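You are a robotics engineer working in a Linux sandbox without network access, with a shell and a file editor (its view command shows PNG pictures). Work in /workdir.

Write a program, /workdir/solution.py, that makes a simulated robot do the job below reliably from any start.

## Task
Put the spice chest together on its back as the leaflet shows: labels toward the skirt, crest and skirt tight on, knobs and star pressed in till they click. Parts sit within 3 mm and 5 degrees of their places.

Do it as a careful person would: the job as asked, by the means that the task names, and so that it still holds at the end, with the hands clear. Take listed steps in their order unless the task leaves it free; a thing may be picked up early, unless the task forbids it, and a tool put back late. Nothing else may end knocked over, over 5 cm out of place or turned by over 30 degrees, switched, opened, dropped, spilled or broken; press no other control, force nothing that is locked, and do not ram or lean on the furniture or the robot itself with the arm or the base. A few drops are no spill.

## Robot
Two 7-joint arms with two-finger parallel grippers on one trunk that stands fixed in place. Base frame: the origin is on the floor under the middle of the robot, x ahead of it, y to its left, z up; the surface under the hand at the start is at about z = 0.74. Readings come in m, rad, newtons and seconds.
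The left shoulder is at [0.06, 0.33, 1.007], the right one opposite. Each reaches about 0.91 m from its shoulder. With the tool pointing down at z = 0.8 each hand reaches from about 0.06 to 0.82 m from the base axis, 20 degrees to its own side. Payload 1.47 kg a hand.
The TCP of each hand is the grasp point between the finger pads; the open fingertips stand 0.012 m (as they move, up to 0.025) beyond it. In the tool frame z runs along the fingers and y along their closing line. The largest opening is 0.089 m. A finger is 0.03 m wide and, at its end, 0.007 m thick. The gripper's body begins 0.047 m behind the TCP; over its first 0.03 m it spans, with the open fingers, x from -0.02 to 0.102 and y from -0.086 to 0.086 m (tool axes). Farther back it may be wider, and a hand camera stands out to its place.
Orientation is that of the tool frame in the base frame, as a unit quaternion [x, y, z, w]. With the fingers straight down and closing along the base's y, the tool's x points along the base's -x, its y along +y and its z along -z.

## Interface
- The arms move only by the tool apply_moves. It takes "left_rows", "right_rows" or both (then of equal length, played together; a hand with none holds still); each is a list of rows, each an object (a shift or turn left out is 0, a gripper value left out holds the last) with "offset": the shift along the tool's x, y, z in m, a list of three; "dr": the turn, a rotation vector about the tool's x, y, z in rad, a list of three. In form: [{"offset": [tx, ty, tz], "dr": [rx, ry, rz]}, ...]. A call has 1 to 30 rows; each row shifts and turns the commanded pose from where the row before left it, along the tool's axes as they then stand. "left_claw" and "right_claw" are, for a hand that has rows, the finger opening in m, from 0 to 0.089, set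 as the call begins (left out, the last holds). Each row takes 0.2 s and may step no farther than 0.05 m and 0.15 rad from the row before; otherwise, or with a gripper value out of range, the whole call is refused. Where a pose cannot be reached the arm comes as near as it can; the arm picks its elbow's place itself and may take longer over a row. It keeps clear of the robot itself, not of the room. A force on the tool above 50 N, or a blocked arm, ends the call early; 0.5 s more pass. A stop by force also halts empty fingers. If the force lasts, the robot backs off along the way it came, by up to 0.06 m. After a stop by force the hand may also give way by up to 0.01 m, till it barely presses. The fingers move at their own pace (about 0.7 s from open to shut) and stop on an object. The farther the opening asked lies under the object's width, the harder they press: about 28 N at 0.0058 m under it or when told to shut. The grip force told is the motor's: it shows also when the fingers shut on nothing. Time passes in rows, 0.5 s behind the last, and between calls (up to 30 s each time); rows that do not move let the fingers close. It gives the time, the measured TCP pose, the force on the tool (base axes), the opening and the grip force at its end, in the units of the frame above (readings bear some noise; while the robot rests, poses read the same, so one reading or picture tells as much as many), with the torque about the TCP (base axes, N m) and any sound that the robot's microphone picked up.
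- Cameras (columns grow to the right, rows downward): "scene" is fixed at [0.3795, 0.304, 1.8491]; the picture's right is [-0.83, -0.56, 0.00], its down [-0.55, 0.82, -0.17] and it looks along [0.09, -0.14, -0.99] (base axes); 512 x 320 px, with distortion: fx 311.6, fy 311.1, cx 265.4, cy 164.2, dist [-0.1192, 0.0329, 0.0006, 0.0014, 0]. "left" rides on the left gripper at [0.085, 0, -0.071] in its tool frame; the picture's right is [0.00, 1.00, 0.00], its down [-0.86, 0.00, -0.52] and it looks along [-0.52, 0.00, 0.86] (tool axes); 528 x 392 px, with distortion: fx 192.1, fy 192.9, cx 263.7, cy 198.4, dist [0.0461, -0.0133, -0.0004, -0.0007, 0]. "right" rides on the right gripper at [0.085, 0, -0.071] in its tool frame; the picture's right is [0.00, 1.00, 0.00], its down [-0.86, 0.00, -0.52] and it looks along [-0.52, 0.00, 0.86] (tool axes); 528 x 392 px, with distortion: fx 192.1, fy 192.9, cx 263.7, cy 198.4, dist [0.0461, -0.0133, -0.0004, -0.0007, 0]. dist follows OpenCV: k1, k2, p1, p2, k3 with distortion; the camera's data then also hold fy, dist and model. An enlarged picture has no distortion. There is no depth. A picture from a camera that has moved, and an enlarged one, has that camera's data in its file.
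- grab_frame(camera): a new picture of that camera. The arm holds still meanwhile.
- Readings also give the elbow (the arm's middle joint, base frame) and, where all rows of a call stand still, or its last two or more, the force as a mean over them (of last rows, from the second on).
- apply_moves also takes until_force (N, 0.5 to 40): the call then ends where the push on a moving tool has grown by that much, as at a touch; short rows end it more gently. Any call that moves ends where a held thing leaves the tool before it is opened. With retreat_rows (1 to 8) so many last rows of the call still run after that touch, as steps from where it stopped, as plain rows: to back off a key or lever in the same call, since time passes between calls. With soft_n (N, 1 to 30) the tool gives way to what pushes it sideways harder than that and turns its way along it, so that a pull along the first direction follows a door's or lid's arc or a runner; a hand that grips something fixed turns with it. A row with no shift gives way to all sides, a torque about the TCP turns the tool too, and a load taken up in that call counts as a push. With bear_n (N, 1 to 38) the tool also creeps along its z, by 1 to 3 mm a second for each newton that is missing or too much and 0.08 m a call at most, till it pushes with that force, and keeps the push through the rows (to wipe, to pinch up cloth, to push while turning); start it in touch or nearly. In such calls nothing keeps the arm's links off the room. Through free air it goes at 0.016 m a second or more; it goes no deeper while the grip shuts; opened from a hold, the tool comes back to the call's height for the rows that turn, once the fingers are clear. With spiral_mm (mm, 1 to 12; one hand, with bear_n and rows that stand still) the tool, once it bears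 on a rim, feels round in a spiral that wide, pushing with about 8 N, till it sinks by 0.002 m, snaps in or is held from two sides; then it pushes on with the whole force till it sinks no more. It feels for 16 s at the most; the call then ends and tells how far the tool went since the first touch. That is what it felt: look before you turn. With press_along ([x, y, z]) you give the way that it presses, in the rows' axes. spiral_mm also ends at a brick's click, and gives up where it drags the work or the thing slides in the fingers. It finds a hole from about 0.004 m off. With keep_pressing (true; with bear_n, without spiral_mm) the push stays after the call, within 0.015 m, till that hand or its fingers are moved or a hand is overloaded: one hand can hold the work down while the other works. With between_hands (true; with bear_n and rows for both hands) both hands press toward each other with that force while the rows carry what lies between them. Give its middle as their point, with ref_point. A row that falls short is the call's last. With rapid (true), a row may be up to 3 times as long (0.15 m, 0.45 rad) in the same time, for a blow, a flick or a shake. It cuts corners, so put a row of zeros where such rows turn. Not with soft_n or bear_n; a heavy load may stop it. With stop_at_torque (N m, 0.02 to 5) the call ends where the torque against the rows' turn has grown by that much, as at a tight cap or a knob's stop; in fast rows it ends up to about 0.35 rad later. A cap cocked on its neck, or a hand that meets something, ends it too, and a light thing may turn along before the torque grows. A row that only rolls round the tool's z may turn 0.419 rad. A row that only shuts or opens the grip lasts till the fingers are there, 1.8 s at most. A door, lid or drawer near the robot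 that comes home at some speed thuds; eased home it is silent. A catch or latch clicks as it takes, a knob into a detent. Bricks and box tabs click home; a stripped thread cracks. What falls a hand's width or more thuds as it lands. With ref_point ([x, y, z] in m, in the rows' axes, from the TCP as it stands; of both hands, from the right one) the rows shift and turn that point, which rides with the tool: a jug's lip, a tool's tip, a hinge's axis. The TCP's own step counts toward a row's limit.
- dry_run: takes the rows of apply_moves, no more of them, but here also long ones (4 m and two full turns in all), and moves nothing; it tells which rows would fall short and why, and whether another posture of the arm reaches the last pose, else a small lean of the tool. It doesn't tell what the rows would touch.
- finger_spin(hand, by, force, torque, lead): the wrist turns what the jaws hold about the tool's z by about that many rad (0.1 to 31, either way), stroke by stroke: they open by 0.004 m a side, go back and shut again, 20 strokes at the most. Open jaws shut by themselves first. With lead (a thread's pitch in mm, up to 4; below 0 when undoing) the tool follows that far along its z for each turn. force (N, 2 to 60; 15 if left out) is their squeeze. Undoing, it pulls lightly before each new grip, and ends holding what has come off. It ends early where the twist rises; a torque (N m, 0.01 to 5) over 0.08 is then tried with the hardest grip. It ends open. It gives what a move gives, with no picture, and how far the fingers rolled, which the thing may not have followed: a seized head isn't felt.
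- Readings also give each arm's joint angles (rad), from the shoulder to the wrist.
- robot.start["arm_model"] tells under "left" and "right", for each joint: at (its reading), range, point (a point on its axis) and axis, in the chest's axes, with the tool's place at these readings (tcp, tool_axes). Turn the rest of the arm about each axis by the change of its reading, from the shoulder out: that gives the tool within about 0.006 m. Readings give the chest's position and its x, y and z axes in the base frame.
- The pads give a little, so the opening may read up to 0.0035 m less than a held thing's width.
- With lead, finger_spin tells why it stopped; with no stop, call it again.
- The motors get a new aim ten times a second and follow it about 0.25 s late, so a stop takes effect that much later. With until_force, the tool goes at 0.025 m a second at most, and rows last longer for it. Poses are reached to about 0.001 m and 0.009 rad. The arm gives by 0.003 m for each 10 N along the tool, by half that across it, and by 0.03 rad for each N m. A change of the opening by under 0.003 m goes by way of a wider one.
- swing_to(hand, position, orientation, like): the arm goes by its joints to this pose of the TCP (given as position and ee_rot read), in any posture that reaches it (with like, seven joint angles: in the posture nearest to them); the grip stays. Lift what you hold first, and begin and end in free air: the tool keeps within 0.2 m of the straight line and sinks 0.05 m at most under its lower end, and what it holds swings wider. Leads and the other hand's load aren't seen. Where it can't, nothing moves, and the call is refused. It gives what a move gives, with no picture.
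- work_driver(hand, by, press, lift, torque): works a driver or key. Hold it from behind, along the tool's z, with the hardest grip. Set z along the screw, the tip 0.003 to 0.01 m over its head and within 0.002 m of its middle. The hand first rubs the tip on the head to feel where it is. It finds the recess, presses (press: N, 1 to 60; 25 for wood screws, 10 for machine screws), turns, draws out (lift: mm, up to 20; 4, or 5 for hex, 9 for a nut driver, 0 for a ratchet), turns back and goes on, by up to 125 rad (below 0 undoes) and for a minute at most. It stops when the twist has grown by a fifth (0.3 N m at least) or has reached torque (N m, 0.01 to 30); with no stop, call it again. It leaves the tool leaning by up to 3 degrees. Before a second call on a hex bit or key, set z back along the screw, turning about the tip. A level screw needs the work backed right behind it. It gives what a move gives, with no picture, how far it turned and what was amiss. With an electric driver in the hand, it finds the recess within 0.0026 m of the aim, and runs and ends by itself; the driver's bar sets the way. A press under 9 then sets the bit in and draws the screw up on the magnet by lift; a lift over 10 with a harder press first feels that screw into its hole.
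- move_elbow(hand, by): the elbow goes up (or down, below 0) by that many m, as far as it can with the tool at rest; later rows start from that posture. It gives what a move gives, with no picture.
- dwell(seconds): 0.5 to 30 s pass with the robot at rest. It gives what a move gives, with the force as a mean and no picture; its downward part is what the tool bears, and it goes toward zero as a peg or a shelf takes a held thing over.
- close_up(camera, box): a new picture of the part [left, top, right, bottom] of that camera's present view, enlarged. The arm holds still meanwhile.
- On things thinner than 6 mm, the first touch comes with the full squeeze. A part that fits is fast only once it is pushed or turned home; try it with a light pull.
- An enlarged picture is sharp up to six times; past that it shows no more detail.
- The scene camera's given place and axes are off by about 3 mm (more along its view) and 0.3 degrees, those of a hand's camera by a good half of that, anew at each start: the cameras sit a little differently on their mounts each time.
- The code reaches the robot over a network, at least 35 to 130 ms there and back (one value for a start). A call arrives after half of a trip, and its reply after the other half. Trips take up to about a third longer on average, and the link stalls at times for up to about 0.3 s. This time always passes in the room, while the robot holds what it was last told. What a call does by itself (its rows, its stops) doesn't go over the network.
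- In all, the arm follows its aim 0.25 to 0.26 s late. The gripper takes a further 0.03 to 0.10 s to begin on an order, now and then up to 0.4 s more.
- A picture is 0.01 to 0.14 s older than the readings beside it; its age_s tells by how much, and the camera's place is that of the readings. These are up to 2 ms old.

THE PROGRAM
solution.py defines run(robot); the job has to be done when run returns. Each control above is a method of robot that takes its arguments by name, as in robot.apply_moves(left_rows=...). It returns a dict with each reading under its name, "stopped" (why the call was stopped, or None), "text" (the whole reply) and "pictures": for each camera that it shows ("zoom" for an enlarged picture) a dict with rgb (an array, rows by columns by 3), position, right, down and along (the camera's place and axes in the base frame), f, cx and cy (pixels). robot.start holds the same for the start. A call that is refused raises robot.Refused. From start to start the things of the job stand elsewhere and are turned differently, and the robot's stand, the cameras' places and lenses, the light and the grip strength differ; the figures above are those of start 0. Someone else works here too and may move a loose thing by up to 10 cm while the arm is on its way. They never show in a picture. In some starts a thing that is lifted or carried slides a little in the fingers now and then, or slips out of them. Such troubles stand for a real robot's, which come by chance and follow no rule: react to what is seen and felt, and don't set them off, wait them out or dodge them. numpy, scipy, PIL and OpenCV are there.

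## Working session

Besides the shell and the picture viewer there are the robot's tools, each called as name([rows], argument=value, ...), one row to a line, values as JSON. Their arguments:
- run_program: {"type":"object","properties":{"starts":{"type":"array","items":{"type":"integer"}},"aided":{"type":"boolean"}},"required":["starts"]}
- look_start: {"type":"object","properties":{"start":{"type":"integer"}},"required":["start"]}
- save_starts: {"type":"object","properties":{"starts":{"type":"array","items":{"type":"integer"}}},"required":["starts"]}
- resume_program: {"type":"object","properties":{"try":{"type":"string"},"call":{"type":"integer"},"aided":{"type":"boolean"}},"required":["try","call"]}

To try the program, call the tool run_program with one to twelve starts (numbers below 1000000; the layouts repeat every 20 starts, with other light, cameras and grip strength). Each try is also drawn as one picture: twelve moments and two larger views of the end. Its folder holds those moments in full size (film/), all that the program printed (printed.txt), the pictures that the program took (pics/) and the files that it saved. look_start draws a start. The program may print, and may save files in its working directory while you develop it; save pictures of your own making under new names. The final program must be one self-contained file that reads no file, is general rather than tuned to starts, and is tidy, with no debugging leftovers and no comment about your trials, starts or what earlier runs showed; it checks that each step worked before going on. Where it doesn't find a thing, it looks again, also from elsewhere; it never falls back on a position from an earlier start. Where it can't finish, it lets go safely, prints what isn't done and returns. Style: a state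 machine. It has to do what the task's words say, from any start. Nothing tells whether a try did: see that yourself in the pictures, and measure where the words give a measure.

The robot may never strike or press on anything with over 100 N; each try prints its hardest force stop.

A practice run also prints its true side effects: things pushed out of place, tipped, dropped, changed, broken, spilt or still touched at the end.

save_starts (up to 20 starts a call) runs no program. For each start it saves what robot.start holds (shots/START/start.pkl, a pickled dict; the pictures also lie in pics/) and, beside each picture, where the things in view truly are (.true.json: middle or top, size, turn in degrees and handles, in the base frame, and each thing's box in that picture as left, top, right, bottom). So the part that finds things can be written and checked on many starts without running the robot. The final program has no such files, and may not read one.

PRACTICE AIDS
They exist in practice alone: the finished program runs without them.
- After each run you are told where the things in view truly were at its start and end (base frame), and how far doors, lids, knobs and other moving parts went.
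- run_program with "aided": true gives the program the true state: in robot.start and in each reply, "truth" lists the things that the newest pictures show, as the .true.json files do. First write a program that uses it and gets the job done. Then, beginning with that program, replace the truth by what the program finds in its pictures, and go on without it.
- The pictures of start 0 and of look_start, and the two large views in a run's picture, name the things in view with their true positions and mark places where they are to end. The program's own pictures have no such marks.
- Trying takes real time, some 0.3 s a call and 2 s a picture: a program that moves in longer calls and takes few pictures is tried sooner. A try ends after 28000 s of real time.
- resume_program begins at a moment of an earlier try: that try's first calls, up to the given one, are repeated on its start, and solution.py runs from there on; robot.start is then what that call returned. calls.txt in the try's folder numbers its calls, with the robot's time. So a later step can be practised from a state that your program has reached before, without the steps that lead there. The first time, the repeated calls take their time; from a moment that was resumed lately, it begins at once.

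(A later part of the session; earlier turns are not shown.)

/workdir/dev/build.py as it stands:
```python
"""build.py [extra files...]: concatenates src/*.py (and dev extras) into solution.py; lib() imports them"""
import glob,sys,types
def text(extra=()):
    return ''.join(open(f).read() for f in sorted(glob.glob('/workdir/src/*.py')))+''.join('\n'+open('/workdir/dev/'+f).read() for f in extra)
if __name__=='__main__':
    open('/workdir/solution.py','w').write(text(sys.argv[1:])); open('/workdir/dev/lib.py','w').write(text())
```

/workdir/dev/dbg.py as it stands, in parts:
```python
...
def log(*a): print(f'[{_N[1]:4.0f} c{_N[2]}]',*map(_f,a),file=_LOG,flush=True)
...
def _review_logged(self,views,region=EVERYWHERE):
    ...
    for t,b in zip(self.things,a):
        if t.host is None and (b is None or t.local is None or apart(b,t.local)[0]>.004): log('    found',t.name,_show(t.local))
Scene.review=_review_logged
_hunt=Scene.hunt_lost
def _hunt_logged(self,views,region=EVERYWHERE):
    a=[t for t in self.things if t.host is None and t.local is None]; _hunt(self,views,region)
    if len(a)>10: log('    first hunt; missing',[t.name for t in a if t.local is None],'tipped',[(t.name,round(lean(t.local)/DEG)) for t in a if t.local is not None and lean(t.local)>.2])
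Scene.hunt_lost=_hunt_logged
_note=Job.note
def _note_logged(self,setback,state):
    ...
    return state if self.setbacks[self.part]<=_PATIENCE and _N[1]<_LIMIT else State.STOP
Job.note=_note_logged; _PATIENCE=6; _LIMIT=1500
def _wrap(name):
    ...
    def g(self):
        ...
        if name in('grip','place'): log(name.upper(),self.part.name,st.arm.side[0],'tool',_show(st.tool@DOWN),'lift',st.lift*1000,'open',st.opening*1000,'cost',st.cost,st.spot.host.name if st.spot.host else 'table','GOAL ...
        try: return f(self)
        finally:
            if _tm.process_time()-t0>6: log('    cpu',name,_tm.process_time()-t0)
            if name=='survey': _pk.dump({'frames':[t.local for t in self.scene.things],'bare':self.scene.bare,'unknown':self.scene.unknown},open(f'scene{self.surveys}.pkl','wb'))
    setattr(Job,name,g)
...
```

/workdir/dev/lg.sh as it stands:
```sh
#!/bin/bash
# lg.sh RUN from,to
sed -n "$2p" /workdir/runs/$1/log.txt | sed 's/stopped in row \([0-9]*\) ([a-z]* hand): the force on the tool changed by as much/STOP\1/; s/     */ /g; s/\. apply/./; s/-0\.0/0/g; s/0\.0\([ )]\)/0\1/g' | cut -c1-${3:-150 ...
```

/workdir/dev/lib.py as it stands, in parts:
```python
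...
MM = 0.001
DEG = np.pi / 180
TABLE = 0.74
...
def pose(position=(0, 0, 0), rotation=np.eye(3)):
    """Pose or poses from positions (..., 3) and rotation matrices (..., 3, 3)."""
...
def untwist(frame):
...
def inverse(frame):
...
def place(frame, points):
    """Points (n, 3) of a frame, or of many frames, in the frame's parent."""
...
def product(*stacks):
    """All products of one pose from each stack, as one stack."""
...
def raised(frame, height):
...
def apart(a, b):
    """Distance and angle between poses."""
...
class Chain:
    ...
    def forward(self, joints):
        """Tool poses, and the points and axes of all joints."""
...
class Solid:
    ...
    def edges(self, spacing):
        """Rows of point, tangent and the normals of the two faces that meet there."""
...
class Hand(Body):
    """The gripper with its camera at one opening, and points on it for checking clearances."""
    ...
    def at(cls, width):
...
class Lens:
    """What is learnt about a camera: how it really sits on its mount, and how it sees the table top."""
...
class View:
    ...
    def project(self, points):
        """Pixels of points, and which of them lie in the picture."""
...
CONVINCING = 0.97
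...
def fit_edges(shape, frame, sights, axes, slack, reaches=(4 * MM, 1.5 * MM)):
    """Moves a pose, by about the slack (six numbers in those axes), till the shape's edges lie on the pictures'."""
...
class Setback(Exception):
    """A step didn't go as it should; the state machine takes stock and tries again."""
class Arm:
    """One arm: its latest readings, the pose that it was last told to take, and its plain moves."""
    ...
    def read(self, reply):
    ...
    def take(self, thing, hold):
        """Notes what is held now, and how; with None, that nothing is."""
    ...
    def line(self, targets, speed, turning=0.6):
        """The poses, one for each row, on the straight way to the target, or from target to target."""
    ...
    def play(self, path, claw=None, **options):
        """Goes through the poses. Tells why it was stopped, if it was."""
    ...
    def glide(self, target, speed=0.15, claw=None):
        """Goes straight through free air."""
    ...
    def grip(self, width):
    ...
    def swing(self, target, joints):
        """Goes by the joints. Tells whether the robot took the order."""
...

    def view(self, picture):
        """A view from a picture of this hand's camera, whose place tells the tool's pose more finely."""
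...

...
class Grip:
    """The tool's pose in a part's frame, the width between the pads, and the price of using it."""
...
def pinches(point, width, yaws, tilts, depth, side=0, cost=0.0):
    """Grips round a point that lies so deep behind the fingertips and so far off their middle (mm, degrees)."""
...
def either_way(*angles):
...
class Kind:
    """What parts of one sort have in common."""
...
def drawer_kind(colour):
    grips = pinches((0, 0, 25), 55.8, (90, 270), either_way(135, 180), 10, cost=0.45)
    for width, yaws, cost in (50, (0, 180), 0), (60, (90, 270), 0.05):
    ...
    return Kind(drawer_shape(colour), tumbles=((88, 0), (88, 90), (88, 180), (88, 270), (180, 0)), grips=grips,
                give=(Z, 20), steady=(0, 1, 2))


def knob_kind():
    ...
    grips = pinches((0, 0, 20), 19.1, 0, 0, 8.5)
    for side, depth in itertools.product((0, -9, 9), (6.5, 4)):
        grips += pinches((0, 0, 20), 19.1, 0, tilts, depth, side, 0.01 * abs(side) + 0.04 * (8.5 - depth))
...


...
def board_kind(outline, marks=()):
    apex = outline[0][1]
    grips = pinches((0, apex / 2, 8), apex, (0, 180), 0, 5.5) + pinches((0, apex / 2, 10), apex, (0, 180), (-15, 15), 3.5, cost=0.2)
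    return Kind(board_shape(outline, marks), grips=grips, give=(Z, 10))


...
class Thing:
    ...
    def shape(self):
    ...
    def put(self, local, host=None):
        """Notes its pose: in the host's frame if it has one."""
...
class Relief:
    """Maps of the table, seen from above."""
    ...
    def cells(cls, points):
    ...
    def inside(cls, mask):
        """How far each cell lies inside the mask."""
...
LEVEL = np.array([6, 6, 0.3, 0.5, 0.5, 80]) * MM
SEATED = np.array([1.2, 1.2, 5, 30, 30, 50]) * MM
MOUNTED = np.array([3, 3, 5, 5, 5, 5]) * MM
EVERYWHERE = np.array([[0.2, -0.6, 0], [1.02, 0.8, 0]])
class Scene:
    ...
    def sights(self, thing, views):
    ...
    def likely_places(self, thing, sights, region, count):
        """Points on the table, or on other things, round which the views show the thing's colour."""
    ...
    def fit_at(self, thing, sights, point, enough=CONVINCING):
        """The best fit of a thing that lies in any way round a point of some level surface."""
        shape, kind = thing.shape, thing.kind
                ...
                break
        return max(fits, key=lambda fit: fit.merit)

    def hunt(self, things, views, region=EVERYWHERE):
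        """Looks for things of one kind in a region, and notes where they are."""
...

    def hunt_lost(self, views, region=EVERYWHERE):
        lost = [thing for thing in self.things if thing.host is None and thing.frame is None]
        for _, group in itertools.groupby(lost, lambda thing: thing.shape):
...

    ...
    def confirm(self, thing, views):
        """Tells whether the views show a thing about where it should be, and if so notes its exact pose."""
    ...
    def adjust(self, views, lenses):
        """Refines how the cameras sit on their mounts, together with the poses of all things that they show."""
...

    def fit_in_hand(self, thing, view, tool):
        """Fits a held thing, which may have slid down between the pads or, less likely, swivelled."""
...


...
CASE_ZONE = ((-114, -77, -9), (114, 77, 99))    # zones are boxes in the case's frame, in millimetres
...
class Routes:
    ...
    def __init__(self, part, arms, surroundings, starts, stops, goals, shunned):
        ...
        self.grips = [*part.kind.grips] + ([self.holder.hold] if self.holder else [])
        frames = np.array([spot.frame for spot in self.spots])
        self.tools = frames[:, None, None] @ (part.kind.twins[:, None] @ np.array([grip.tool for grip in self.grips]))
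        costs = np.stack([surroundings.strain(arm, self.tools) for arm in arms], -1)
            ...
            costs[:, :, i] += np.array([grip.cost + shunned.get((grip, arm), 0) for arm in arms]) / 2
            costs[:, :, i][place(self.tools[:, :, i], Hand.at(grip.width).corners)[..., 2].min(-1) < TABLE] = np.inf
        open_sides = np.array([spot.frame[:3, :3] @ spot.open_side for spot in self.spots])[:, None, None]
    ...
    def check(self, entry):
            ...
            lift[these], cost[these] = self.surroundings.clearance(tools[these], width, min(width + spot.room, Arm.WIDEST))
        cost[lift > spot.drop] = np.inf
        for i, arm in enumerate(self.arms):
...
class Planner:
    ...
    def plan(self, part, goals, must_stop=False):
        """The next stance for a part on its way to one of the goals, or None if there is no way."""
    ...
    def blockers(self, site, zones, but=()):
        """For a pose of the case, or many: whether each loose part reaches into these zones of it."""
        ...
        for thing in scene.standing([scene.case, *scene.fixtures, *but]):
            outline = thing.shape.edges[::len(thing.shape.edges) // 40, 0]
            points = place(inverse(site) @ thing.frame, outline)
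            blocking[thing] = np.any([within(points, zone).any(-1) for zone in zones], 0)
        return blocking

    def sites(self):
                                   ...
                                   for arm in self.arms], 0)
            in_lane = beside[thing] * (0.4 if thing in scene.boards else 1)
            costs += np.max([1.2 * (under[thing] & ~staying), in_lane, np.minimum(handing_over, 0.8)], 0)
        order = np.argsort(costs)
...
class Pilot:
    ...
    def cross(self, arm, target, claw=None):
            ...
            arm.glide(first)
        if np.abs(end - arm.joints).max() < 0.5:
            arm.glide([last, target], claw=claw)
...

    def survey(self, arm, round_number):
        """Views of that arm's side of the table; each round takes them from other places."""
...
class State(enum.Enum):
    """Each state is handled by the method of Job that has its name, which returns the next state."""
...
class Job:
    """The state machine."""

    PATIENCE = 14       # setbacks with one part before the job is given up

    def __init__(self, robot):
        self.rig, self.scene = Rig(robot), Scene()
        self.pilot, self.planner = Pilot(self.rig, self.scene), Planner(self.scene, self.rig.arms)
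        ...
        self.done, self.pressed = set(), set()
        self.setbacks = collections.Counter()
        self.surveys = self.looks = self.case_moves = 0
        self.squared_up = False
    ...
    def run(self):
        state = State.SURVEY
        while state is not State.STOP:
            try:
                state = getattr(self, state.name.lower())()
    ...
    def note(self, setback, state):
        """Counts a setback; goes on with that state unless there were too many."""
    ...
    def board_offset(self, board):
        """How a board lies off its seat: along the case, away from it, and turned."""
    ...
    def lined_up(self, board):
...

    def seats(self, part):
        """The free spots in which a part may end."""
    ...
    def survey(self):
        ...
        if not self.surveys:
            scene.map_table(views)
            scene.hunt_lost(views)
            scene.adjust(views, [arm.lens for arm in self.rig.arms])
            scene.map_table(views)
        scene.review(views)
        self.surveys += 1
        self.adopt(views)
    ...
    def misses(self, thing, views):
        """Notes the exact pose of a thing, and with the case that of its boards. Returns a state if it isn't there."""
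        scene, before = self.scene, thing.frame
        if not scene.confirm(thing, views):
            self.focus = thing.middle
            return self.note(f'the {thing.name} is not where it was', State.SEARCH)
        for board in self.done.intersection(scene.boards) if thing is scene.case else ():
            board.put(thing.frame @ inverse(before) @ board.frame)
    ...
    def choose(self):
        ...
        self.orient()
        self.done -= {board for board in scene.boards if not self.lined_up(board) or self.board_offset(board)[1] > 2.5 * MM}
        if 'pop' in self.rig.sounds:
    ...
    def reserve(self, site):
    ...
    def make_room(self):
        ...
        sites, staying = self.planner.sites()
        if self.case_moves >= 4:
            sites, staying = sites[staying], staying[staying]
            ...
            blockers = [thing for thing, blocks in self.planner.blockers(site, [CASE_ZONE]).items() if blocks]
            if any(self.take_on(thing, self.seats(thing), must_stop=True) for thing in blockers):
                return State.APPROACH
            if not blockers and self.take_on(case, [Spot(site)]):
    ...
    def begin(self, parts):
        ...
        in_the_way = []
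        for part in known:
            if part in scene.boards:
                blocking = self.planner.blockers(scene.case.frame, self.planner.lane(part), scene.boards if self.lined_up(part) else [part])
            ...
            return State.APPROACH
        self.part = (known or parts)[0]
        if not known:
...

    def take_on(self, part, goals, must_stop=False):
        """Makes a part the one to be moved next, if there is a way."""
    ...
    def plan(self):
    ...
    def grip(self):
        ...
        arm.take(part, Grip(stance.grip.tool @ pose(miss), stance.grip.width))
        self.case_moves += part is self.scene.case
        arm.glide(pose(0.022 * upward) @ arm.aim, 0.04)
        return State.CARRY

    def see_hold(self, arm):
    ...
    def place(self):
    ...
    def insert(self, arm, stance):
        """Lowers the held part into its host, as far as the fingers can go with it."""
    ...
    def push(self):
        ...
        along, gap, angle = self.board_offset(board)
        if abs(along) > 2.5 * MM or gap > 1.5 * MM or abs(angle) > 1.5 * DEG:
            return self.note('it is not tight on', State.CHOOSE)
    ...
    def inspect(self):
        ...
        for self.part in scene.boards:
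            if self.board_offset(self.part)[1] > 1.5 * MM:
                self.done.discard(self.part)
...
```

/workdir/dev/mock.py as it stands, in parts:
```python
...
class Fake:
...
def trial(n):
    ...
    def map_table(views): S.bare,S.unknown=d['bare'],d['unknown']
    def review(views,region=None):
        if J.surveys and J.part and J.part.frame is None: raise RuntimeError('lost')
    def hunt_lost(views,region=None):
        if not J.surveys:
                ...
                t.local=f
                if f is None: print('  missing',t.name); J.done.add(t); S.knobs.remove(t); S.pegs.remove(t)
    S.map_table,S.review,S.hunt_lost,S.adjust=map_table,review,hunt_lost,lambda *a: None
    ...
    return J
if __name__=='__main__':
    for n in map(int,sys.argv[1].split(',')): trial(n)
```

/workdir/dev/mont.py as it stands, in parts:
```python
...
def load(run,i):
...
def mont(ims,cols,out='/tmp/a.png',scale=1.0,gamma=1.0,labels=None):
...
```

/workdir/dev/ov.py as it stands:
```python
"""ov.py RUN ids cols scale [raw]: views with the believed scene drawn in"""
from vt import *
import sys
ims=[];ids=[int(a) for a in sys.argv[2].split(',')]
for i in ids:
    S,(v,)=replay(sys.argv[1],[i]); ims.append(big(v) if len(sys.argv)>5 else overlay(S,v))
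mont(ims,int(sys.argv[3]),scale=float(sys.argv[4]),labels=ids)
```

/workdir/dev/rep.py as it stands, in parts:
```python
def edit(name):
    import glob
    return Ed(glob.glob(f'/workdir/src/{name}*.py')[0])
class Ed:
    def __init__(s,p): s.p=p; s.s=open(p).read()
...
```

View /tmp/a.png

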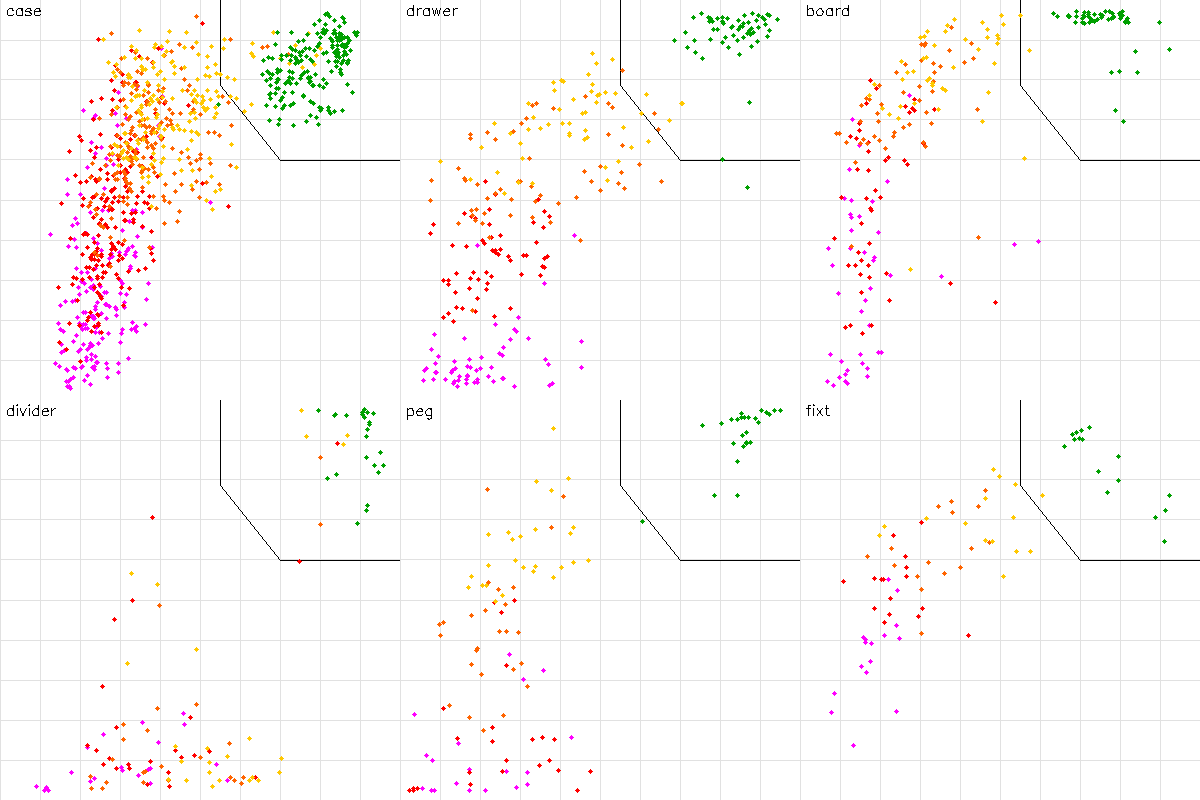

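```bash
cd /workdir; dev/lg.sh 018_start15 1,17 200; dev/lg.sh 018_start11 1,8 200; sed -n '/^def rack_shape/,/^def star_shape/p' src/30_shapes.py; grep -n "OUTLINE =\|RACK_SLOTS\|^CASE_\|^GROOVE\|^PEG" -A1 src/30_shapes.py | head -30
```

```text
[   0 c0] SURVEY None
[  45 c24] first hunt; missing ['peg board', 'red drawer', 'green drawer', 'cream drawer', 'brown drawer', 'star', 'knob', 'knob', 'knob', 'knob', 'knob', 'knob'] tipped []
[  45 c24] first hunt; missing [] tipped [('star', 90), ('knob', 72)]
[  45 c24] found peg board (489.7 -1.1 740 0 0)
[  45 c24] found red drawer (655.8 95.8 740.2 -22.7 0)
[  45 c24] found green drawer (851.6 3.4 739.9 -33.9 0)
[  45 c24] found cream drawer (721.6 -1.2 740.1 -159.3 0)
[  45 c24] found brown drawer (624.1 -23.6 740.1 179.2 0)
[  45 c24] found star (549.2 31.5 757.1 -171.2 90)
[  45 c24] found knob (440.1 -78.2 744.2 -86.8 72.0)
[  45 c24] found knob (459.0 -125.9 740 36.9 0)
[  45 c24] found knob (611.5 -77.5 740 3.1 0)
[  45 c24] found knob (412.1 80.7 740.1 29.4 0)
[  45 c24] found knob (445.3 162.2 740.1 -3.2 0)
[  45 c24] found knob (560.3 147.6 740.1 -4.7 0)
[  45 c24] cpu survey 115.45
[  45 c24] APPROACH case
[   0 c0] SURVEY None
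[  43 c24] first hunt; missing [] tipped [('knob', 72)]
[  43 c24] cpu survey 55.53
[  43 c24] APPROACH case
[  80 c28] trk case v 12 ok 0.84 0.89 (0 -0.2 0.4 0 0 -0.1)
[  80 c28] GRIP case l tool (571.3 406.2 794.2 0.9 0) lift 0.00 open 29.80 cost 0.00 table 
[  84 c29] . l 12   F (0.4 -0.3 0.5) T (0.1 -0.2 0.4) w 30.50 off (0.2 -0.1 -0.3)
[  85 c30] . l 1   F (-0.5 1.4 0.2) T (-0.1 3.1 0.5) w 14.70 off (0 0.1 -0.2)
def rack_shape():
    rails = [box(40, (slot + 3.5 * s, slot + 11 * s), (8, 22), 'wood') for slot in RACK_SLOTS for s in (-1, 1)]
    return Shape([box(40, 58, (0, 8), 'wood')] + rails, 6)


STAND_HOLES = [(0, 75)] + [(x, y) for y in (8, -40, -88) for x in (25, -25)]
STAND_TOP = 18 * MM


def stand_shape():
    return Shape([box(42, 110, (0, 18), 'wood')] + [hole(x, y, 18, 4) for x, y in STAND_HOLES], 4)


def fingertip(width):
    """How far the fingertips stand beyond the TCP at that opening."""
    return np.sqrt(0.056 ** 2 - (width / 2 - 0.009) ** 2) - 0.031


def finger_solids(width):
    pad, tip = width / 2 / MM, fingertip(width) / MM
    solids = []
    for s in (-1, 1):
        knuckle = [(x, s * y, z) for x in (-11, 11) for y in (pad, pad + 17) for z in (tip - 55, tip - 40)]
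        link = [(x, s * y, z) for x in (-14, 14) for y, z in ((50 + 0.82 * pad, tip - 63), (50 + 0.82 * pad, tip - 75), (30, -70))]
        solids += [box(16, (s * pad, s * (pad + 7)), (tip - 40, tip), 'any'),
                   box(7.5, (s * pad, s * (pad + 13)), (tip - 45, tip - 10), 'any'), Solid(knuckle + link, 'any')]
    return solids


def palm_solids():
    return [box(21, 50, (-75, -47), 'any'), box(34, 52, (-150, -75), 'any'), box((68, 103), 18, (-90, -53), 'any'),
            box((30, 100), 20, (-150, -90), 'any'), lathe([(45, -150), (48, -290)], 'any', sides=8)]


class Hand(Body):
    """The gripper with its camera at one opening, and points on it for checking clearances."""

    known = {}

    def __init__(self, width):
        fingers, palm = finger_solids(width), palm_solids()
        super().__init__(fingers + palm)
        self.finger_points = self.wire(fingers, 6 * MM)
        self.palm_points = self.wire(palm, 18 * MM)

    @staticmethod
    def wire(solids, spacing):
        return np.concatenate([np.r_[solid.edges(spacing)[:, 0], solid.hull.points] for solid in solids])

    @classmethod
    def at(cls, width):
        key = round(width / MM)
        if key not in cls.known:
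            cls.known[key] = cls(key * MM)
        return cls.known[key]
140:CASE_TOP = 62 * MM
141:CASE_FLOOR = 6 * MM
142:CASE_SIDE, CASE_INSIDE = 65 * MM, 50 * MM
143:GROOVE = 31.7 * MM
144-CELL_X, CELL_Y = 63.4 * MM, 26.5 * MM
--
147:PEG = 8 * MM
148-
--
169:CREST_OUTLINE = [(0, 56), (5, 55.4), (10, 53.9), (20, 49), (40, 35), (50, 29), (60, 25), (68, 24), (80, 26.3),
170-                 (102.5, 31.2)]
171:SKIRT_OUTLINE = [(0, 33.8), (5, 31.3), (15, 24.5), (20, 22), (27, 21), (40, 22.3), (60, 26.5), (80, 32), (92, 34.3),
172-                 (102.5, 35)]
--
207:RACK_SLOTS = (44, 0, -44)
208-
--
211:    rails = [box(40, (slot + 3.5 * s, slot + 11 * s), (8, 22), 'wood') for slot in RACK_SLOTS for s in (-1, 1)]
212-    return Shape([box(40, 58, (0, 8), 'wood')] + rails, 6)
```

```bash
cd /workdir/dev; python ov.py 018_start11 86,87,88,84 2 1.2
```

```text
(no output)
```

View /tmp/a.png

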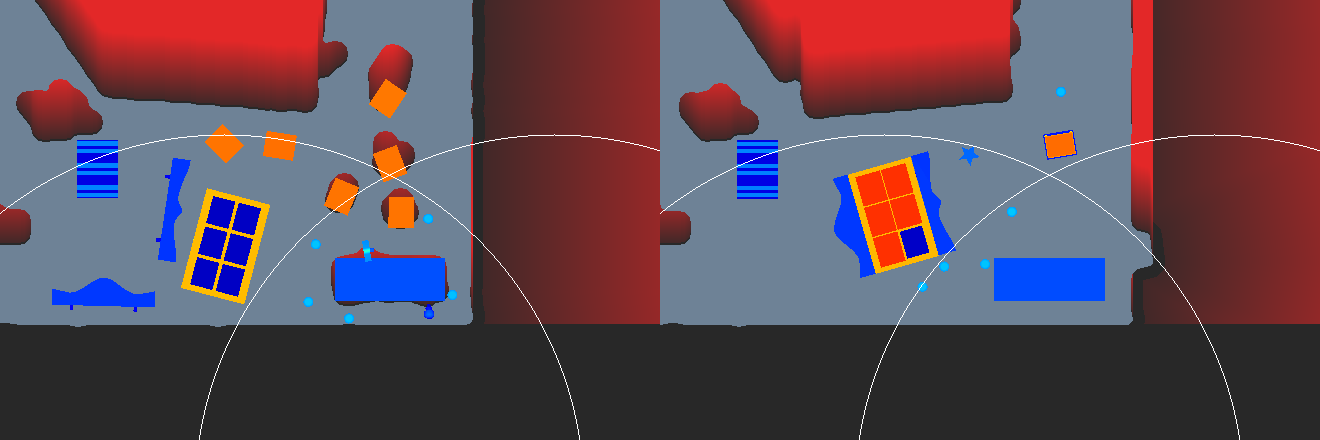

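```bash
cd /workdir/dev; cat > /tmp/t2.py <<'EOF'
import sys; sys.path.insert(0,'/workdir/dev')
from rp import *
d=pickle.load(open('/workdir/runs/018_start11/scene1.pkl','rb'))
for f in d['frames'][-7:]: print(show(f))
S,V=replay('018_start11',[7,8,9,10,11,84,86,87,88,12]); V=V[:-1]
print([ (t['name'][-6:],t['centre'],t.get('tilt'),t.get('size')) for t in V[-2].truth if 'knob' in t['name']])
ims=[]
for P in ([.491,-.176,.75],[.866,-.02,.75]):
  for v in V:
    uv,ins=v.project(np.array([P]))
    if ins[0]:
        im=cv2.getRectSubPix(big(v),(36,36),tuple(map(float,uv[0]))); ims.append(cv2.putText(cv2.resize(im,(216,216),interpolation=cv2.INTER_CUBIC),str(v.id),(3,14),0,.5,(255,255,0)))
mont(ims,7,scale=1)
import os
for n in range(20):
    t=truth(n); print(n,[(round(k['centre'][0]*1000),round(k['centre'][1]*1000),round(k['centre'][2]*1000),k.get('tilt')) for k in t if 'knob' in k['name'] and k['centre'][1]<div(n)[1]-.735])
EOF
python /tmp/t2.py; cat shots.py
```

```text
[738.9, 160.8, 740.1, 25.0, 0.0]
[721.6, 39.9, 744.3, -30.5, 72.0]
[865.9, -22.0, 739.9, -10.7, 0.0]
[520.7, 128.6, 740.4, 23.2, 0.0]
[625.4, 76.2, 740.3, 22.4, 0.0]
[475.8, 253.9, 740.1, -0.4, 0.0]
[515.9, 210.4, 740.2, -12.1, 0.0]
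[('r knob', [0.521, 0.129, 0.754], 0, [0.02, 0.02, 0.028]), ('r knob', [0.476, 0.254, 0.754], 0, [0.02, 0.02, 0.028]), ('r knob', [0.626, 0.076, 0.754], 0, [0.02, 0.02, 0.028]), ('r knob', [0.491, -0.176, 0.75], 136, [0.02, 0.02, 0.028])]
0 []
1 []
2 []
3 []
4 []
5 []
6 []
7 []
8 []
9 []
10 []
11 [(491, -176, 750, 136)]
12 []
13 []
14 []
15 []
16 []
17 [(305, -261, 754, 137)]
18 []
19 []
from vis0 import *
import json
def start(s):
    d=pickle.load(open(f'/workdir/shots/{s}/start.pkl','rb')); d.update(d.get('pictures',{})); return d
def truth(s):
    th={}
    for c in ['scene','left','right']:
        for t in json.load(open(f'/workdir/shots/{s}/pics/000_{c}.true.json'))['things']: th[(t['name'],tuple(t['centre']))]=t
    return list(th.values())
def div(s):
    c=[t for t in truth(s) if t['name'].startswith('long')][0]['centre']; return np.array([c[0],c[1],0])
def tri(rays):
    A=sum(np.eye(3)-np.outer(d,d)/(d@d) for p,d in rays); b=sum((np.eye(3)-np.outer(d,d)/(d@d))@p for p,d in rays); return np.linalg.solve(A,b)
```

View /tmp/a.png

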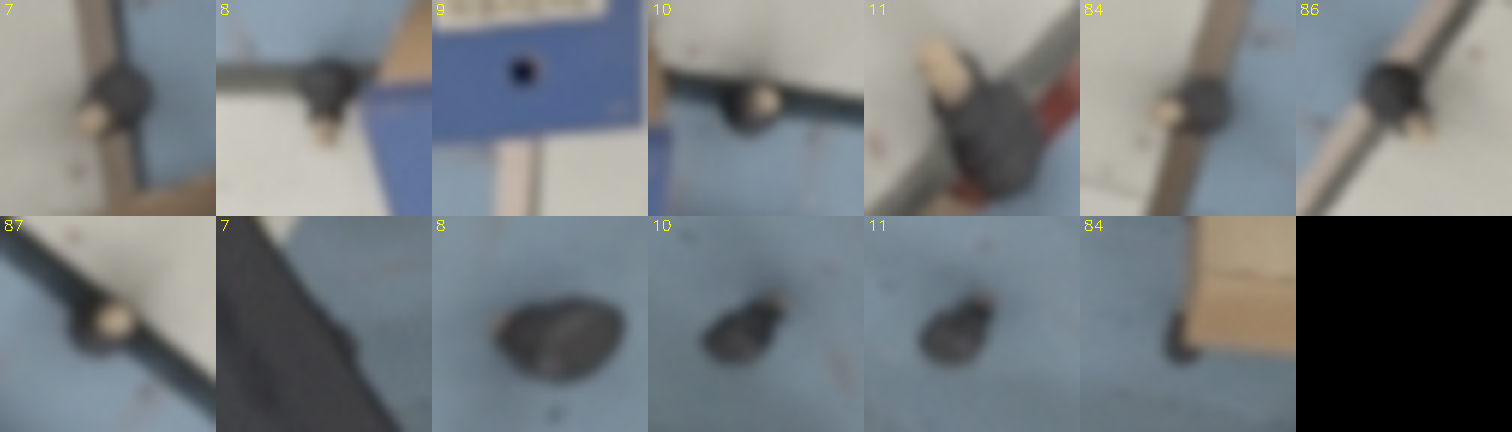

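```bash
cd /workdir/dev; cat > /tmp/t3.py <<'EOF'
import sys; sys.path.insert(0,'/workdir/dev')
from rp import *
def first(run):
    S,V=replay(run,list(range(1,13))); L={}
    for v in V[::-1]: L.setdefault(load(glob.glob('/workdir/runs/'+run)[0],v.id)['cam'],v.lens)
    d=pickle.load(open(f'/workdir/runs/{run}/scene1.pkl','rb'))
    lens={}
    for f in sorted(glob.glob(f'/workdir/runs/{run}/v0*.pkl'))[11:]:
        e=pickle.load(open(f,'rb')); lens.setdefault(e['cam'],Lens(*e['lens']))
        if len(lens)==2: break
    V=V[:11]
    for v in V: v.lens=lens.get('left' if v.id<=6 else 'right',v.lens)
    for t,f in zip(S.things,d['frames']): t.local=f
    outline = cv2.convexHull(cv2.findNonZero(np.uint8(S.bare)))
    S.off_table = Relief.inside(cv2.fillConvexPoly(np.ones(Relief.SIZE, np.uint8), outline, 0))
    return S,V
if __name__=='__main__':
    S,V=first('018_start11')
    for k in S.knobs: k.put(None)
    k=S.knobs[0]; sights=S.sights(k,V)
    print(S.off_table[Relief.cells(np.array([.491,-.176]))])
    for p in list(S.likely_places(k,sights,EVERYWHERE,24))+[np.array([.491,-.174,.74]),np.array([.491,-.174,.736])]:
        f=S.fit_at(k,sights,p); print((p*1000).round(),show(f.frame),round(f.outline,2),round(f.colour,2),f.sure)
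EOF
python /tmp/t3.py; sed -n '/^PALETTE/,/^COLOUR/p;/^def knob_shape/,/^def star_shape/p' ../src/30_shapes.py
```

```text
0.0
[626.  76. 740.] [625.4, 76.3, 740.1, 21.9, 0.0] 0.84 0.87 True
[516. 210. 740.] [515.8, 210.4, 740.0, -11.5, 0.0] 0.87 0.95 True
[ 492. -172.  740.] [491.4, -184.6, 764.4, -174.8, 137.0] 0.61 0.34 False
[520. 128. 740.] [520.6, 128.5, 740.1, 11.2, 0.0] 0.82 0.91 True
[476. 254. 740.] [475.8, 253.9, 740.0, 13.8, 0.0] 0.86 0.88 True
[866. -22. 740.] [865.8, -22.0, 740.0, 20.5, 0.0] 0.73 0.34 True
[726. 532. 740.] [706.8, 529.5, 764.6, 98.0, 137.0] 0.48 0.77 False
[680. 534. 740.] [671.3, 553.1, 744.3, 31.4, 72.0] 0.47 0.38 False
[636. 276. 740.] [640.5, 293.4, 764.6, 5.9, 137.0] 0.47 0.85 False
[644. 226. 740.] [638.8, 203.4, 744.3, 175.3, 72.0] 0.41 0.74 False
[848. 168. 740.] [857.5, 155.5, 740.0, -13.3, 0.0] 0.44 0.59 False
[856.  98. 740.] [887.1, 104.5, 744.3, -72.2, 72.0] 0.38 0.67 False
[744. 142. 740.] [728.3, 156.0, 749.7, 44.1, 90.0] 0.43 0.13 False
[700. 536. 740.] [721.4, 539.2, 764.6, -66.8, 137.0] 0.53 0.76 False
[560. 800. 740.] [565.9, 794.2, 749.7, 167.3, 90.0] 0.4 0.17 False
[712.  10. 740.] [721.0, 34.8, 744.3, -35.1, 72.0] 0.53 0.25 False
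[514. 520. 740.] [500.1, 533.7, 744.3, 54.2, 72.0] 0.41 0.36 False
[918. 278. 740.] [948.5, 267.5, 749.7, -83.0, 90.0] 0.48 0.6 False
[682. 332. 740.] [661.9, 341.2, 749.7, 92.5, 90.0] 0.51 0.52 False
[890. 242. 740.] [901.4, 233.7, 740.0, 8.1, 0.0] 0.42 0.68 False
[682. 314. 740.] [661.4, 319.6, 749.7, 105.4, 90.0] 0.44 0.56 False
[538.  22. 740.] [517.7, 37.9, 749.7, 48.0, 90.0] 0.46 -0.17 False
[878. 352. 740.] [866.9, 353.3, 740.0, 15.4, 0.0] 0.25 0.56 False
[690. 620. 748.] [702.8, 614.2, 776.4, -123.1, 180.0] 0.45 -0.38 False
[ 491. -174.  740.] [490.8, -184.7, 764.4, -179.8, 137.0] 0.61 0.38 False
[ 491. -174.  736.] [490.8, -185.5, 760.4, 176.0, 137.0] 0.7 0.58 True
PALETTE = {
    'table': ((-0.15, 0.00, 0.00), (0.35, 0.045, 0.045)),
    'dark': ((-0.95, 0.19, -0.11), (0.30, 0.060, 0.060)),
    'wood': ((-0.10, 0.40, -0.44), (0.35, 0.060, 0.090)),
    'red': ((-0.50, 1.00, -0.19), (0.30, 0.150, 0.100)),
    'yellow': ((-0.15, 0.44, -0.97), (0.30, 0.070, 0.150)),
    'green': ((-0.27, -0.04, -0.36), (0.30, 0.060, 0.070)),
    'blue': ((-0.42, -0.11, 0.32), (0.30, 0.080, 0.080)),
    'cream': ((0.30, 0.21, -0.20), (0.30, 0.050, 0.075)),
    'brown': ((-0.48, 0.47, -0.35), (0.25, 0.060, 0.060)),
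}
COLOUR = {name: index for index, name in enumerate([*PALETTE, 'any'])}
def knob_shape():
    head = lathe([(5.5, 12.5), (9.7, 16), (9.7, 24.5), (6, 28)], 'dark')
    return Shape([head, lathe([(6.75, 8), (5.5, 12.5)], 'dark'), peg_solid()], 1.5)


def star_shape():
```

```bash
cd /workdir/dev; cat ../src/45_calibration.py; cat > /tmp/t4.py <<'EOF'
import sys; sys.path.insert(0,'/workdir/dev'); sys.path.insert(0,'/tmp')
from t3 import *
for run in ('018_start15','018_start11','018_start12','018_start13'):
    S,V=first(run)
    for h,W in (('left',V[:6]),('right',V[6:])):
        final=untwist(W[0].lens.error)*1000; L=Lens()
        for v in W: v.lens=L; v.cache={}
        ok=calibrate(L,W); print(run,h,ok,(untwist(L.error)*1000).round(1),final.round(1),L.table.round(2))
EOF
python /tmp/t4.py
```

```text
def learn_table_colour(lens, views):
    for tolerance in (0.15, 0.08, 0.05):
        tones = np.concatenate([view.table_tones(lens.table, tolerance) for view in views])
        if len(tones) > 1000:
            lens.table = np.median(tones, 0)


def table_matches(views):
    """Marks on the table top found in two views each: rows of the two views' numbers and the two pixels."""
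    half, search = 13, 15
    middle = np.mean([view.frame[:2, 3] for view in views], 0)
    steps = np.arange(-380, 380) * MM
    plane = np.stack(np.broadcast_arrays(middle[0] + steps, middle[1] + steps[:, None], TABLE), -1)
    photos, masks = [], []
    for view in views:
        pixels = view.project(plane)[0]
        light = sample(view.tones()[..., 0], pixels)
        photos.append(cv2.GaussianBlur(light, (0, 0), 1.0) - cv2.GaussianBlur(light, (0, 0), 4.0))
        steep = norm(plane[..., :2] - view.frame[:2, 3]) < 1.3 * (view.frame[2, 3] - TABLE)
        bare = np.uint8((Sight(view, []).agreement(plane, COLOUR['table'])[0] > 0) & steep)
        bare = cv2.morphologyEx(bare, cv2.MORPH_CLOSE, np.ones((9, 9), np.uint8))
        bare[:half + search], bare[-half - search:], bare[:, :half + search], bare[:, -half - search:] = 0, 0, 0, 0
        masks.append(cv2.erode(bare, np.ones((2 * half + 7,) * 2, np.uint8)))
    matches = []
    for a, b in itertools.permutations(range(len(views)), 2):
        marks = cv2.goodFeaturesToTrack(photos[a], 40, 0.03, 14, mask=masks[a] & masks[b], blockSize=9)
        for u, v in [] if marks is None else marks[:, 0].astype(int):
            reach = half + search
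            likeness = cv2.matchTemplate(photos[b][v - reach:v + reach + 1, u - reach:u + reach + 1],
                                         photos[a][v - half:v + half + 1, u - half:u + half + 1], cv2.TM_CCOEFF_NORMED)
            row, column = np.unravel_index(likeness.argmax(), likeness.shape)
            if likeness.max() < 0.7 or not (0 < row < 2 * search and 0 < column < 2 * search):
                continue
            lines = likeness[row, column - 1:column + 2], likeness[row - 1:row + 2, column]
            fine = [(low - high) / (2 * (low - 2 * top + high) - 1e-9) for low, top, high in lines]
            moved = plane[v, u] + np.r_[np.array([column, row]) - search + fine, 0] * MM
            matches.append([a, b, *views[a].project(plane[v, u])[0], *views[b].project(moved)[0]])
    return np.reshape(matches, (-1, 6))


def calibrate(lens, views):
    """Finds how a hand camera sits on its mount, so that its views agree about the table top."""
    learn_table_colour(lens, views)
    matches = table_matches(views)
    if len(matches) < 30:
        return
    given = np.array([view.given for view in views])[matches[:, :2].astype(int)]
    rays = np.array([[views[int(a)].local_rays(pixels[:2]), views[int(b)].local_rays(pixels[2:])]
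                     for a, b, *pixels in matches])

    def disagreement(error):
        frames = given @ twist(error * MM)
        way = np.einsum('...ij,...j->...i', frames[..., :3, :3], rays)
        spots = frames[..., :2, 3] + way[..., :2] * (TABLE - frames[..., 2, 3:]) / way[..., 2:]
        return np.r_[(spots[:, 0] - spots[:, 1]).ravel() / MM, 0.05 * error]

    error = np.zeros(6)
    for scale in (2.0, 0.35):
        error = least_squares(disagreement, error, loss='cauchy', f_scale=scale).x
    lens.error = twist(error * MM)
    for view in views:
        view.cache.clear()
018_start15 left None [-0.1  0.6 -1.2 -1.2  0.9  1.8] [ 0.3  0.6 -1.1 -1.5 -0.3  2. ] [ 4.6  -0.13  0.07]
018_start15 right None [-0.2  2.9 -0.4 -1.9 -2.6 -1.5] [0. 0. 0. 0. 0. 0.] [ 4.55 -0.15  0.06]
018_start11 left None [ 1.2 -1.4 -1.8 -1.4  1.8 -0. ] [ 1.2 -1.4 -1.6 -1.   1.9 -1.1] [ 4.64 -0.11  0.07]
018_start11 right None [-0.1 -0.6 -1.7 -3.2 -0.7  0.3] [-0.2  0.1 -1.3 -1.6 -0.2  0.1] [ 4.62 -0.16  0.1 ]
018_start12 left None [ 0.9  0.8 -2.8  1.9 -1.9  0.7] [ 0.1  0.8 -2.7  1.8  0.   1.3] [ 4.75 -0.12  0.07]
018_start12 right None [-0.7  1.7 -1.9  3.4  0.8  1.3] [0. 0. 0. 0. 0. 0.] [ 4.65 -0.12  0.04]
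018_start13 left None [ 0.3 -0.2  2.3 -2.1  0.3 -0. ] [ 0.3  0.1  2.5 -1.3  0.9 -1.4] [ 4.64 -0.1   0.02]
018_start13 right None [-1.7  0.5  5.   1.5  2.3  0.8] [-1.3  0.2  5.1  0.8  1.3 -0. ] [ 4.64 -0.14  0.06]
```

```bash
cd /workdir; cat > /tmp/e2.py <<'EOF'
import sys; sys.path.insert(0,'/workdir/dev')
from rep import edit
with edit('80') as r:
    r("""    PATIENCE = 14       # setbacks with one part before the job is given up
""","""    PATIENCE = 14       # setbacks with one part before the job is given up
    MOST_STEPS = 500    # the whole job takes about 150
    TIGHT = 2.2 * MM    # a board whose gap looks narrower than this is on
""")
    r("""        self.setbacks = collections.Counter()
        self.surveys = self.looks = self.case_moves = 0""","""        self.setbacks, self.moves = collections.Counter(), collections.Counter()
        self.surveys = self.looks = 0""")
    r("""        while state is not State.STOP:
            try:""","""        for _ in range(self.MOST_STEPS):
            if state is State.STOP:
                break
            try:""")
    r("""            scene.map_table(views)
            scene.hunt_lost(views)
            scene.adjust(views, [arm.lens for arm in self.rig.arms])
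            scene.map_table(views)
        scene.review(views)
""","""            scene.explore(views, [arm.lens for arm in self.rig.arms])
        else:
            scene.review(views)
""")
    r("""    def seats(self, part):""","""    def is_on(self, board, play):
        return self.lined_up(board) and self.board_offset(board)[1] < play

    def seats(self, part):""")
    r("""        scene, before = self.scene, thing.frame
        if not scene.confirm(thing, views):""","""        scene, before = self.scene, thing.frame
        riders = [board for board in scene.boards if thing is scene.case and self.is_on(board, 2 * self.TIGHT)]
        if not scene.confirm(thing, views):""")
    r("""        for board in self.done.intersection(scene.boards) if thing is scene.case else ():""","""        for board in riders:""")
    r("""if not self.lined_up(board) or self.board_offset(board)[1] > 2.5 * MM}""","""if not self.is_on(board, 1.5 * self.TIGHT)}""")
    r("""        if self.case_moves >= 4:""","""        if self.moves[case] >= 4:""")
    r("""            if any(self.take_on(thing, self.seats(thing), must_stop=True) for thing in blockers):
                return State.APPROACH""","""            if self.move_aside(blockers):
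                return State.APPROACH""")
    r.between("""        for part in known:
            in_the_way += [other for other""","""        self.part = (known or parts)[0]""","""        if self.move_aside(in_the_way):
            return State.APPROACH
        for part in known:
            middle, reach = np.r_[part.middle[:2], TABLE], (part.shape.radius + 0.04) / MM
            site, zone = pose(middle), ((-reach, -reach, -9), (reach, reach, 99))
            self.planner.reserved.append((site, zone))
            near = self.planner.blockers(site, [zone], [part, *self.done])
            if self.move_aside([thing for thing in near if near[thing]]):
                return State.APPROACH
""")
    r("""    def take_on(self""","""    def move_aside(self, things):
        \"\"\"Takes on one of the things, to put it down out of the way. None is moved about for ever.\"\"\"
        return any(self.take_on(thing, self.seats(thing), must_stop=True) for thing in things if self.moves[thing] < 3)

    def take_on(self""")
    r("""        self.case_moves += part is self.scene.case
        arm.glide(pose(0.022 * upward) @ arm.aim, 0.04)
        return State.CARRY""","""        arm.glide(pose(0.022 * upward) @ arm.aim, 0.04)
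        self.moves[part] += 1
        return State.CARRY if self.moves[part] < 7 else self.note('it has been moved too often', State.CARRY)""")
    r("""        if abs(along) > 2.5 * MM or gap > 1.5 * MM or abs(angle) > 1.5 * DEG:""","""        if abs(along) > 2.5 * MM or gap > self.TIGHT or abs(angle) > 1.5 * DEG:""")
    r("""            if self.board_offset(self.part)[1] > 1.5 * MM:""","""            if not self.is_on(self.part, self.TIGHT):""")
with edit('60') as r:
    r("""SEATED = ""","""ASKEW = np.array([6, 6, 4, 100, 100, 80]) * MM
SEATED = """)
    r("""        return max(fits, key=lambda fit: fit.merit)

    def hunt(""","""        best = max(fits, key=lambda fit: fit.merit)
        if 0.6 < best.merit < CONVINCING:
            askew = fit_edges(shape, best.frame, sights, np.eye(3), ASKEW, (4 * MM, 2.5 * MM, 1.5 * MM))
            if askew.merit > max(best.merit + 0.08, 0.88):
                return askew
        return best

    def hunt(""")
    r("""The best fit of a thing that lies in any way round a point of some level surface.""","""The best fit of a thing that lies in any way round a point of some level surface, or in a crack there.""")
    r("""    def hunt_lost(self, views, region=EVERYWHERE):
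        lost = [thing for thing in self.things if thing.host is None and thing.frame is None]""","""    def hunt_lost(self, views, region=EVERYWHERE, but=()):
        lost = [thing for thing in self.things if thing.host is None and thing.frame is None and thing not in but]""")
    r("""    def fit_in_hand(""","""    def explore(self, views, lenses):
        \"\"\"Makes the first sense of the table: the large things set the cameras right for the small ones.\"\"\"
        for _ in range(2):
            self.map_table(views)
            self.hunt_lost(views, but=self.pegs)
        self.adjust(views, lenses)
        self.map_table(views)
        self.review(views)
        self.map_table(views)

    def fit_in_hand(""")
with edit('55') as r:
    r("either_way(135, 180), 10, cost=0.45)","either_way(120, 135, 150, 165, 180), 10, cost=0.45)")
    r("steady=(0, 1, 2))","steady=range(6))")
    r("""itertools.product((0, -9, 9), (6.5, 4)):""","""[*itertools.product((0, -9, 9), (6.5, 4)), (0, 2)]:""")
    r.between("""    apex = outline[0][1]""","""    return Kind(board_shape""","""    apex, end = outline[0][1], outline[-1][1]
    grips = pinches((0, apex / 2, 8), apex, (0, 180), 0, 5.5)
    grips += pinches((0, apex / 2, 10), apex, (0, 180), (-15, 15), 3.5, cost=0.2)
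    for x in (-94, 94):
        grips += pinches((x, end / 2, 8), end, (0, 180), 0, 5.5, cost=1.2)
""")
with edit('65') as r:
    r("""            costs[:, :, i][place(self.tools[:, :, i], Hand.at(grip.width).corners)[..., 2].min(-1) < TABLE] = np.inf""",
      """            lowest = place(self.tools[:, :, i], Hand.at(grip.width).corners)[..., 2].min(-1)
            costs[:, :, i][lowest < TABLE - self.leeway[i]] = np.inf""")
    r("""        frames = np.array([spot.frame for spot in self.spots])
""","""        self.leeway = np.r_[np.zeros(len(part.kind.grips)), 3 * MM]     # for the grip that a hand already has
        frames = np.array([spot.frame for spot in self.spots])
""")
    r("cost[lift > spot.drop] = np.inf","cost[lift > spot.drop + self.leeway[grip]] = np.inf")
    r("""            outline = thing.shape.edges[::len(thing.shape.edges) // 40, 0]
""","""            outline = thing.shape.edges[::len(thing.shape.edges) // 40, 0]
            if thing in scene.boards and zones == [CASE_ZONE]:
                ends = thing.kind.grips[0].width + 32 * MM, -32 * MM        # room for the fingers that will lift it
                outline = np.r_[outline, [(x, y, 0) for x in (-15 * MM, 15 * MM) for y in ends]]
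""")
    r("""            in_lane = beside[thing] * (0.4 if thing in scene.boards else 1)
            costs += np.max([1.2 * (under[thing] & ~staying), in_lane,""","""            in_lane = beside[thing] * (0.4 if thing in scene.boards else 1)
            costs += np.max([1.2 * (under[thing] & (~staying | (thing in scene.boards))), in_lane,""")
with edit('50') as r:
    r("""    def view(self, picture):""","""    def sweep(self, target, joints):
        \"\"\"Goes the way of a swing, but by rows and gently, as far as the arm follows them.\"\"\"
        path = self.chain.forward(np.linspace(self.joints, joints, 12)[1:-1])[0]
        stopped = self.play(self.line([*path, target], 0.2))
        if stopped not in (None, 'out of reach'):
            raise Setback(f'the {self.side} arm was stopped: {stopped}')

    def view(self, picture):""")
with edit('70') as r:
    r.between("""        if np.abs(end - arm.joints).max() < 0.5:""","""    def survey""","""        if arm.load and np.abs(end - arm.joints).max() > 0.5:
            arm.sweep(last, end)
        if np.abs(end - arm.joints).max() > 0.5 and not arm.swing(last, end):
            arm.sweep(last, end)
        if claw is not None or max(apart(arm.aim, target)) > 1 * MM:
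            arm.glide([last, target], claw=claw)

""")
p='/workdir/dev/dbg.py'; s=open(p).read()
s=s.replace("""def _hunt_logged(self,views,region=EVERYWHERE):
    a=[t for t in self.things if t.host is None and t.local is None]; _hunt(self,views,region)
    if len(a)>10:""","""def _hunt_logged(self,views,region=EVERYWHERE,but=()):
    a=[t for t in self.things if t.host is None and t.local is None and t not in but]; _hunt(self,views,region,but)
    if len(a)>6:""")
s=s.replace("""        try: return f(self)
""","""        if name!='stop' and (_tm.time()-_T0>_WALL or _N[1]>_LIMIT): log('SETBACK out of time'); return State.STOP
        try: return f(self)
""").replace("_LIMIT=1500","_LIMIT=1500; _WALL=3000")
s=s.replace("""            if name=='survey':""","""            if name in('push','inspect') and self.scene.case.frame is not None: log('    gaps',*[self.board_offset(b)*[1000,1000,57] for b in self.scene.boards if self.lined_up(b)])
            if name=='survey':""")
s=s.replace("if t.host is None and (b is None or t.local is None or apart(b,t.local)[0]>.004): log","if _J[0].surveys and t.host is None and (b is None or t.local is None or apart(b,t.local)[0]>.004): log")
s=s.replace("""_note=Job.note""","""_swing=Arm.swing
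def _swing_logged(self,target,joints):
    if self.load: log('    loaded swing',joints-self.joints,np.array(apart(self.aim,target))*[1000,57])
    return _swing(self,target,joints)
Arm.swing=_swing_logged
_note=Job.note""")
open(p,'w').write(s)
p='/workdir/dev/mock.py'; s=open(p).read()
s=s.replace("def hunt_lost(views,region=None):","def hunt_lost(views,region=None,but=()):").replace("""                if f is None: print""","""                if f is None and t in S.knobs: print""")
open(p,'w').write(s)
EOF
python /tmp/e2.py && python dev/build.py && cat > /tmp/t5.py <<'EOF'
import sys; sys.path.insert(0,'/workdir/dev'); sys.path.insert(0,'/tmp')
from t3 import *
J,S,V=job('018_start15',[33]); print(J.choose(),J.part.name,st(J.stance))
J,S,V=job('018_start11',[92]); J.reserve(S.case.frame); b=S.drawers[3]; t0=time.time()
print(show(b.frame),J.take_on(b,J.seats(b)),st(J.stance),time.time()-t0)
S0,V=first('018_start11')
for t in S0.things: t.host or t.put(None)
t0=time.time(); S0.explore(V,[V[0].lens,V[-1].lens]); print(time.time()-t0,[show(k.frame) for k in S0.knobs])
k=S.knobs[0]; k.put(min((k.frame for k in S0.knobs),key=lambda f:f[1,3])); t0=time.time(); print(J.take_on(k,J.seats(k)),st(J.stance),time.time()-t0)
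J,S,V=job('018_start12',[31]); J.reserve(S.case.frame); b=S.crest; J.take_on(b,J.seats(b)); s=J.stance; s.arm.tool=raised(s.tool,-.002); s.arm.take(b,Grip(inverse(b.frame)@s.arm.tool,s.grip.width)); print(J.plan(),st(J.stance))
EOF
cd dev; (timeout 500 python -u mock.py 5 > /tmp/m3.txt 2>&1 & python /tmp/t5.py; wait); cat /tmp/m3.txt
```

```text
State.APPROACH skirt ('left', [722.0, 416.7, 766.5, -8.4, 0.0], 'lift', 0, 'cost', np.float64(1.37))
[759.5, -21.2, 808.7, 99.2, 180.0] True ('left', [751.3, -22.6, 792.0, -170.8, 45.0], 'lift', 0, 'cost', np.float64(4.26)) 0.9112164974212646
28.7433762550354 [[718.5, 543.5, 764.6, -43.9, 137.0], [492.0, -186.1, 758.4, -179.7, 135.4], [520.6, 128.5, 740.1, 22.9, 0.0], [625.4, 76.3, 740.1, 24.8, 0.0], [475.7, 253.9, 740.0, 16.6, 0.0], [515.9, 210.4, 740.0, 22.7, 0.0]]
True ('right', [489.9, -172.4, 767.2, 120.4, 1.0], 'lift', 0, 'cost', np.float64(6.66)) 18.115895748138428
True ('left', [571.6, 406.9, 761.7, -0.1, 0.0], 'lift', 1, 'cost', np.float64(0.18))
The spice chest is put together.
5 time 746 calls 338 pics 134 cpu {'CHOOSE': 18, 'APPROACH': 18, 'GRIP': 3, 'CARRY': 24, 'PLACE': 4, 'PUSH': 4, 'PRESS': 9}
   star*:l case:l <15>long:l15 short:l^23 short:l^23 crest:l skirt:l <15>green:l15^11 blue:l^8 brown:l^8 <45/0.6>red:r45^10 <15>yellow:l15^11 <45/0.4>cream:r45^22 star:l knob:l knob:l <2>knob*:l63 <27>knob:r45^2 <30>knob:l30^3 <15>knob:l15 knob:l
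```

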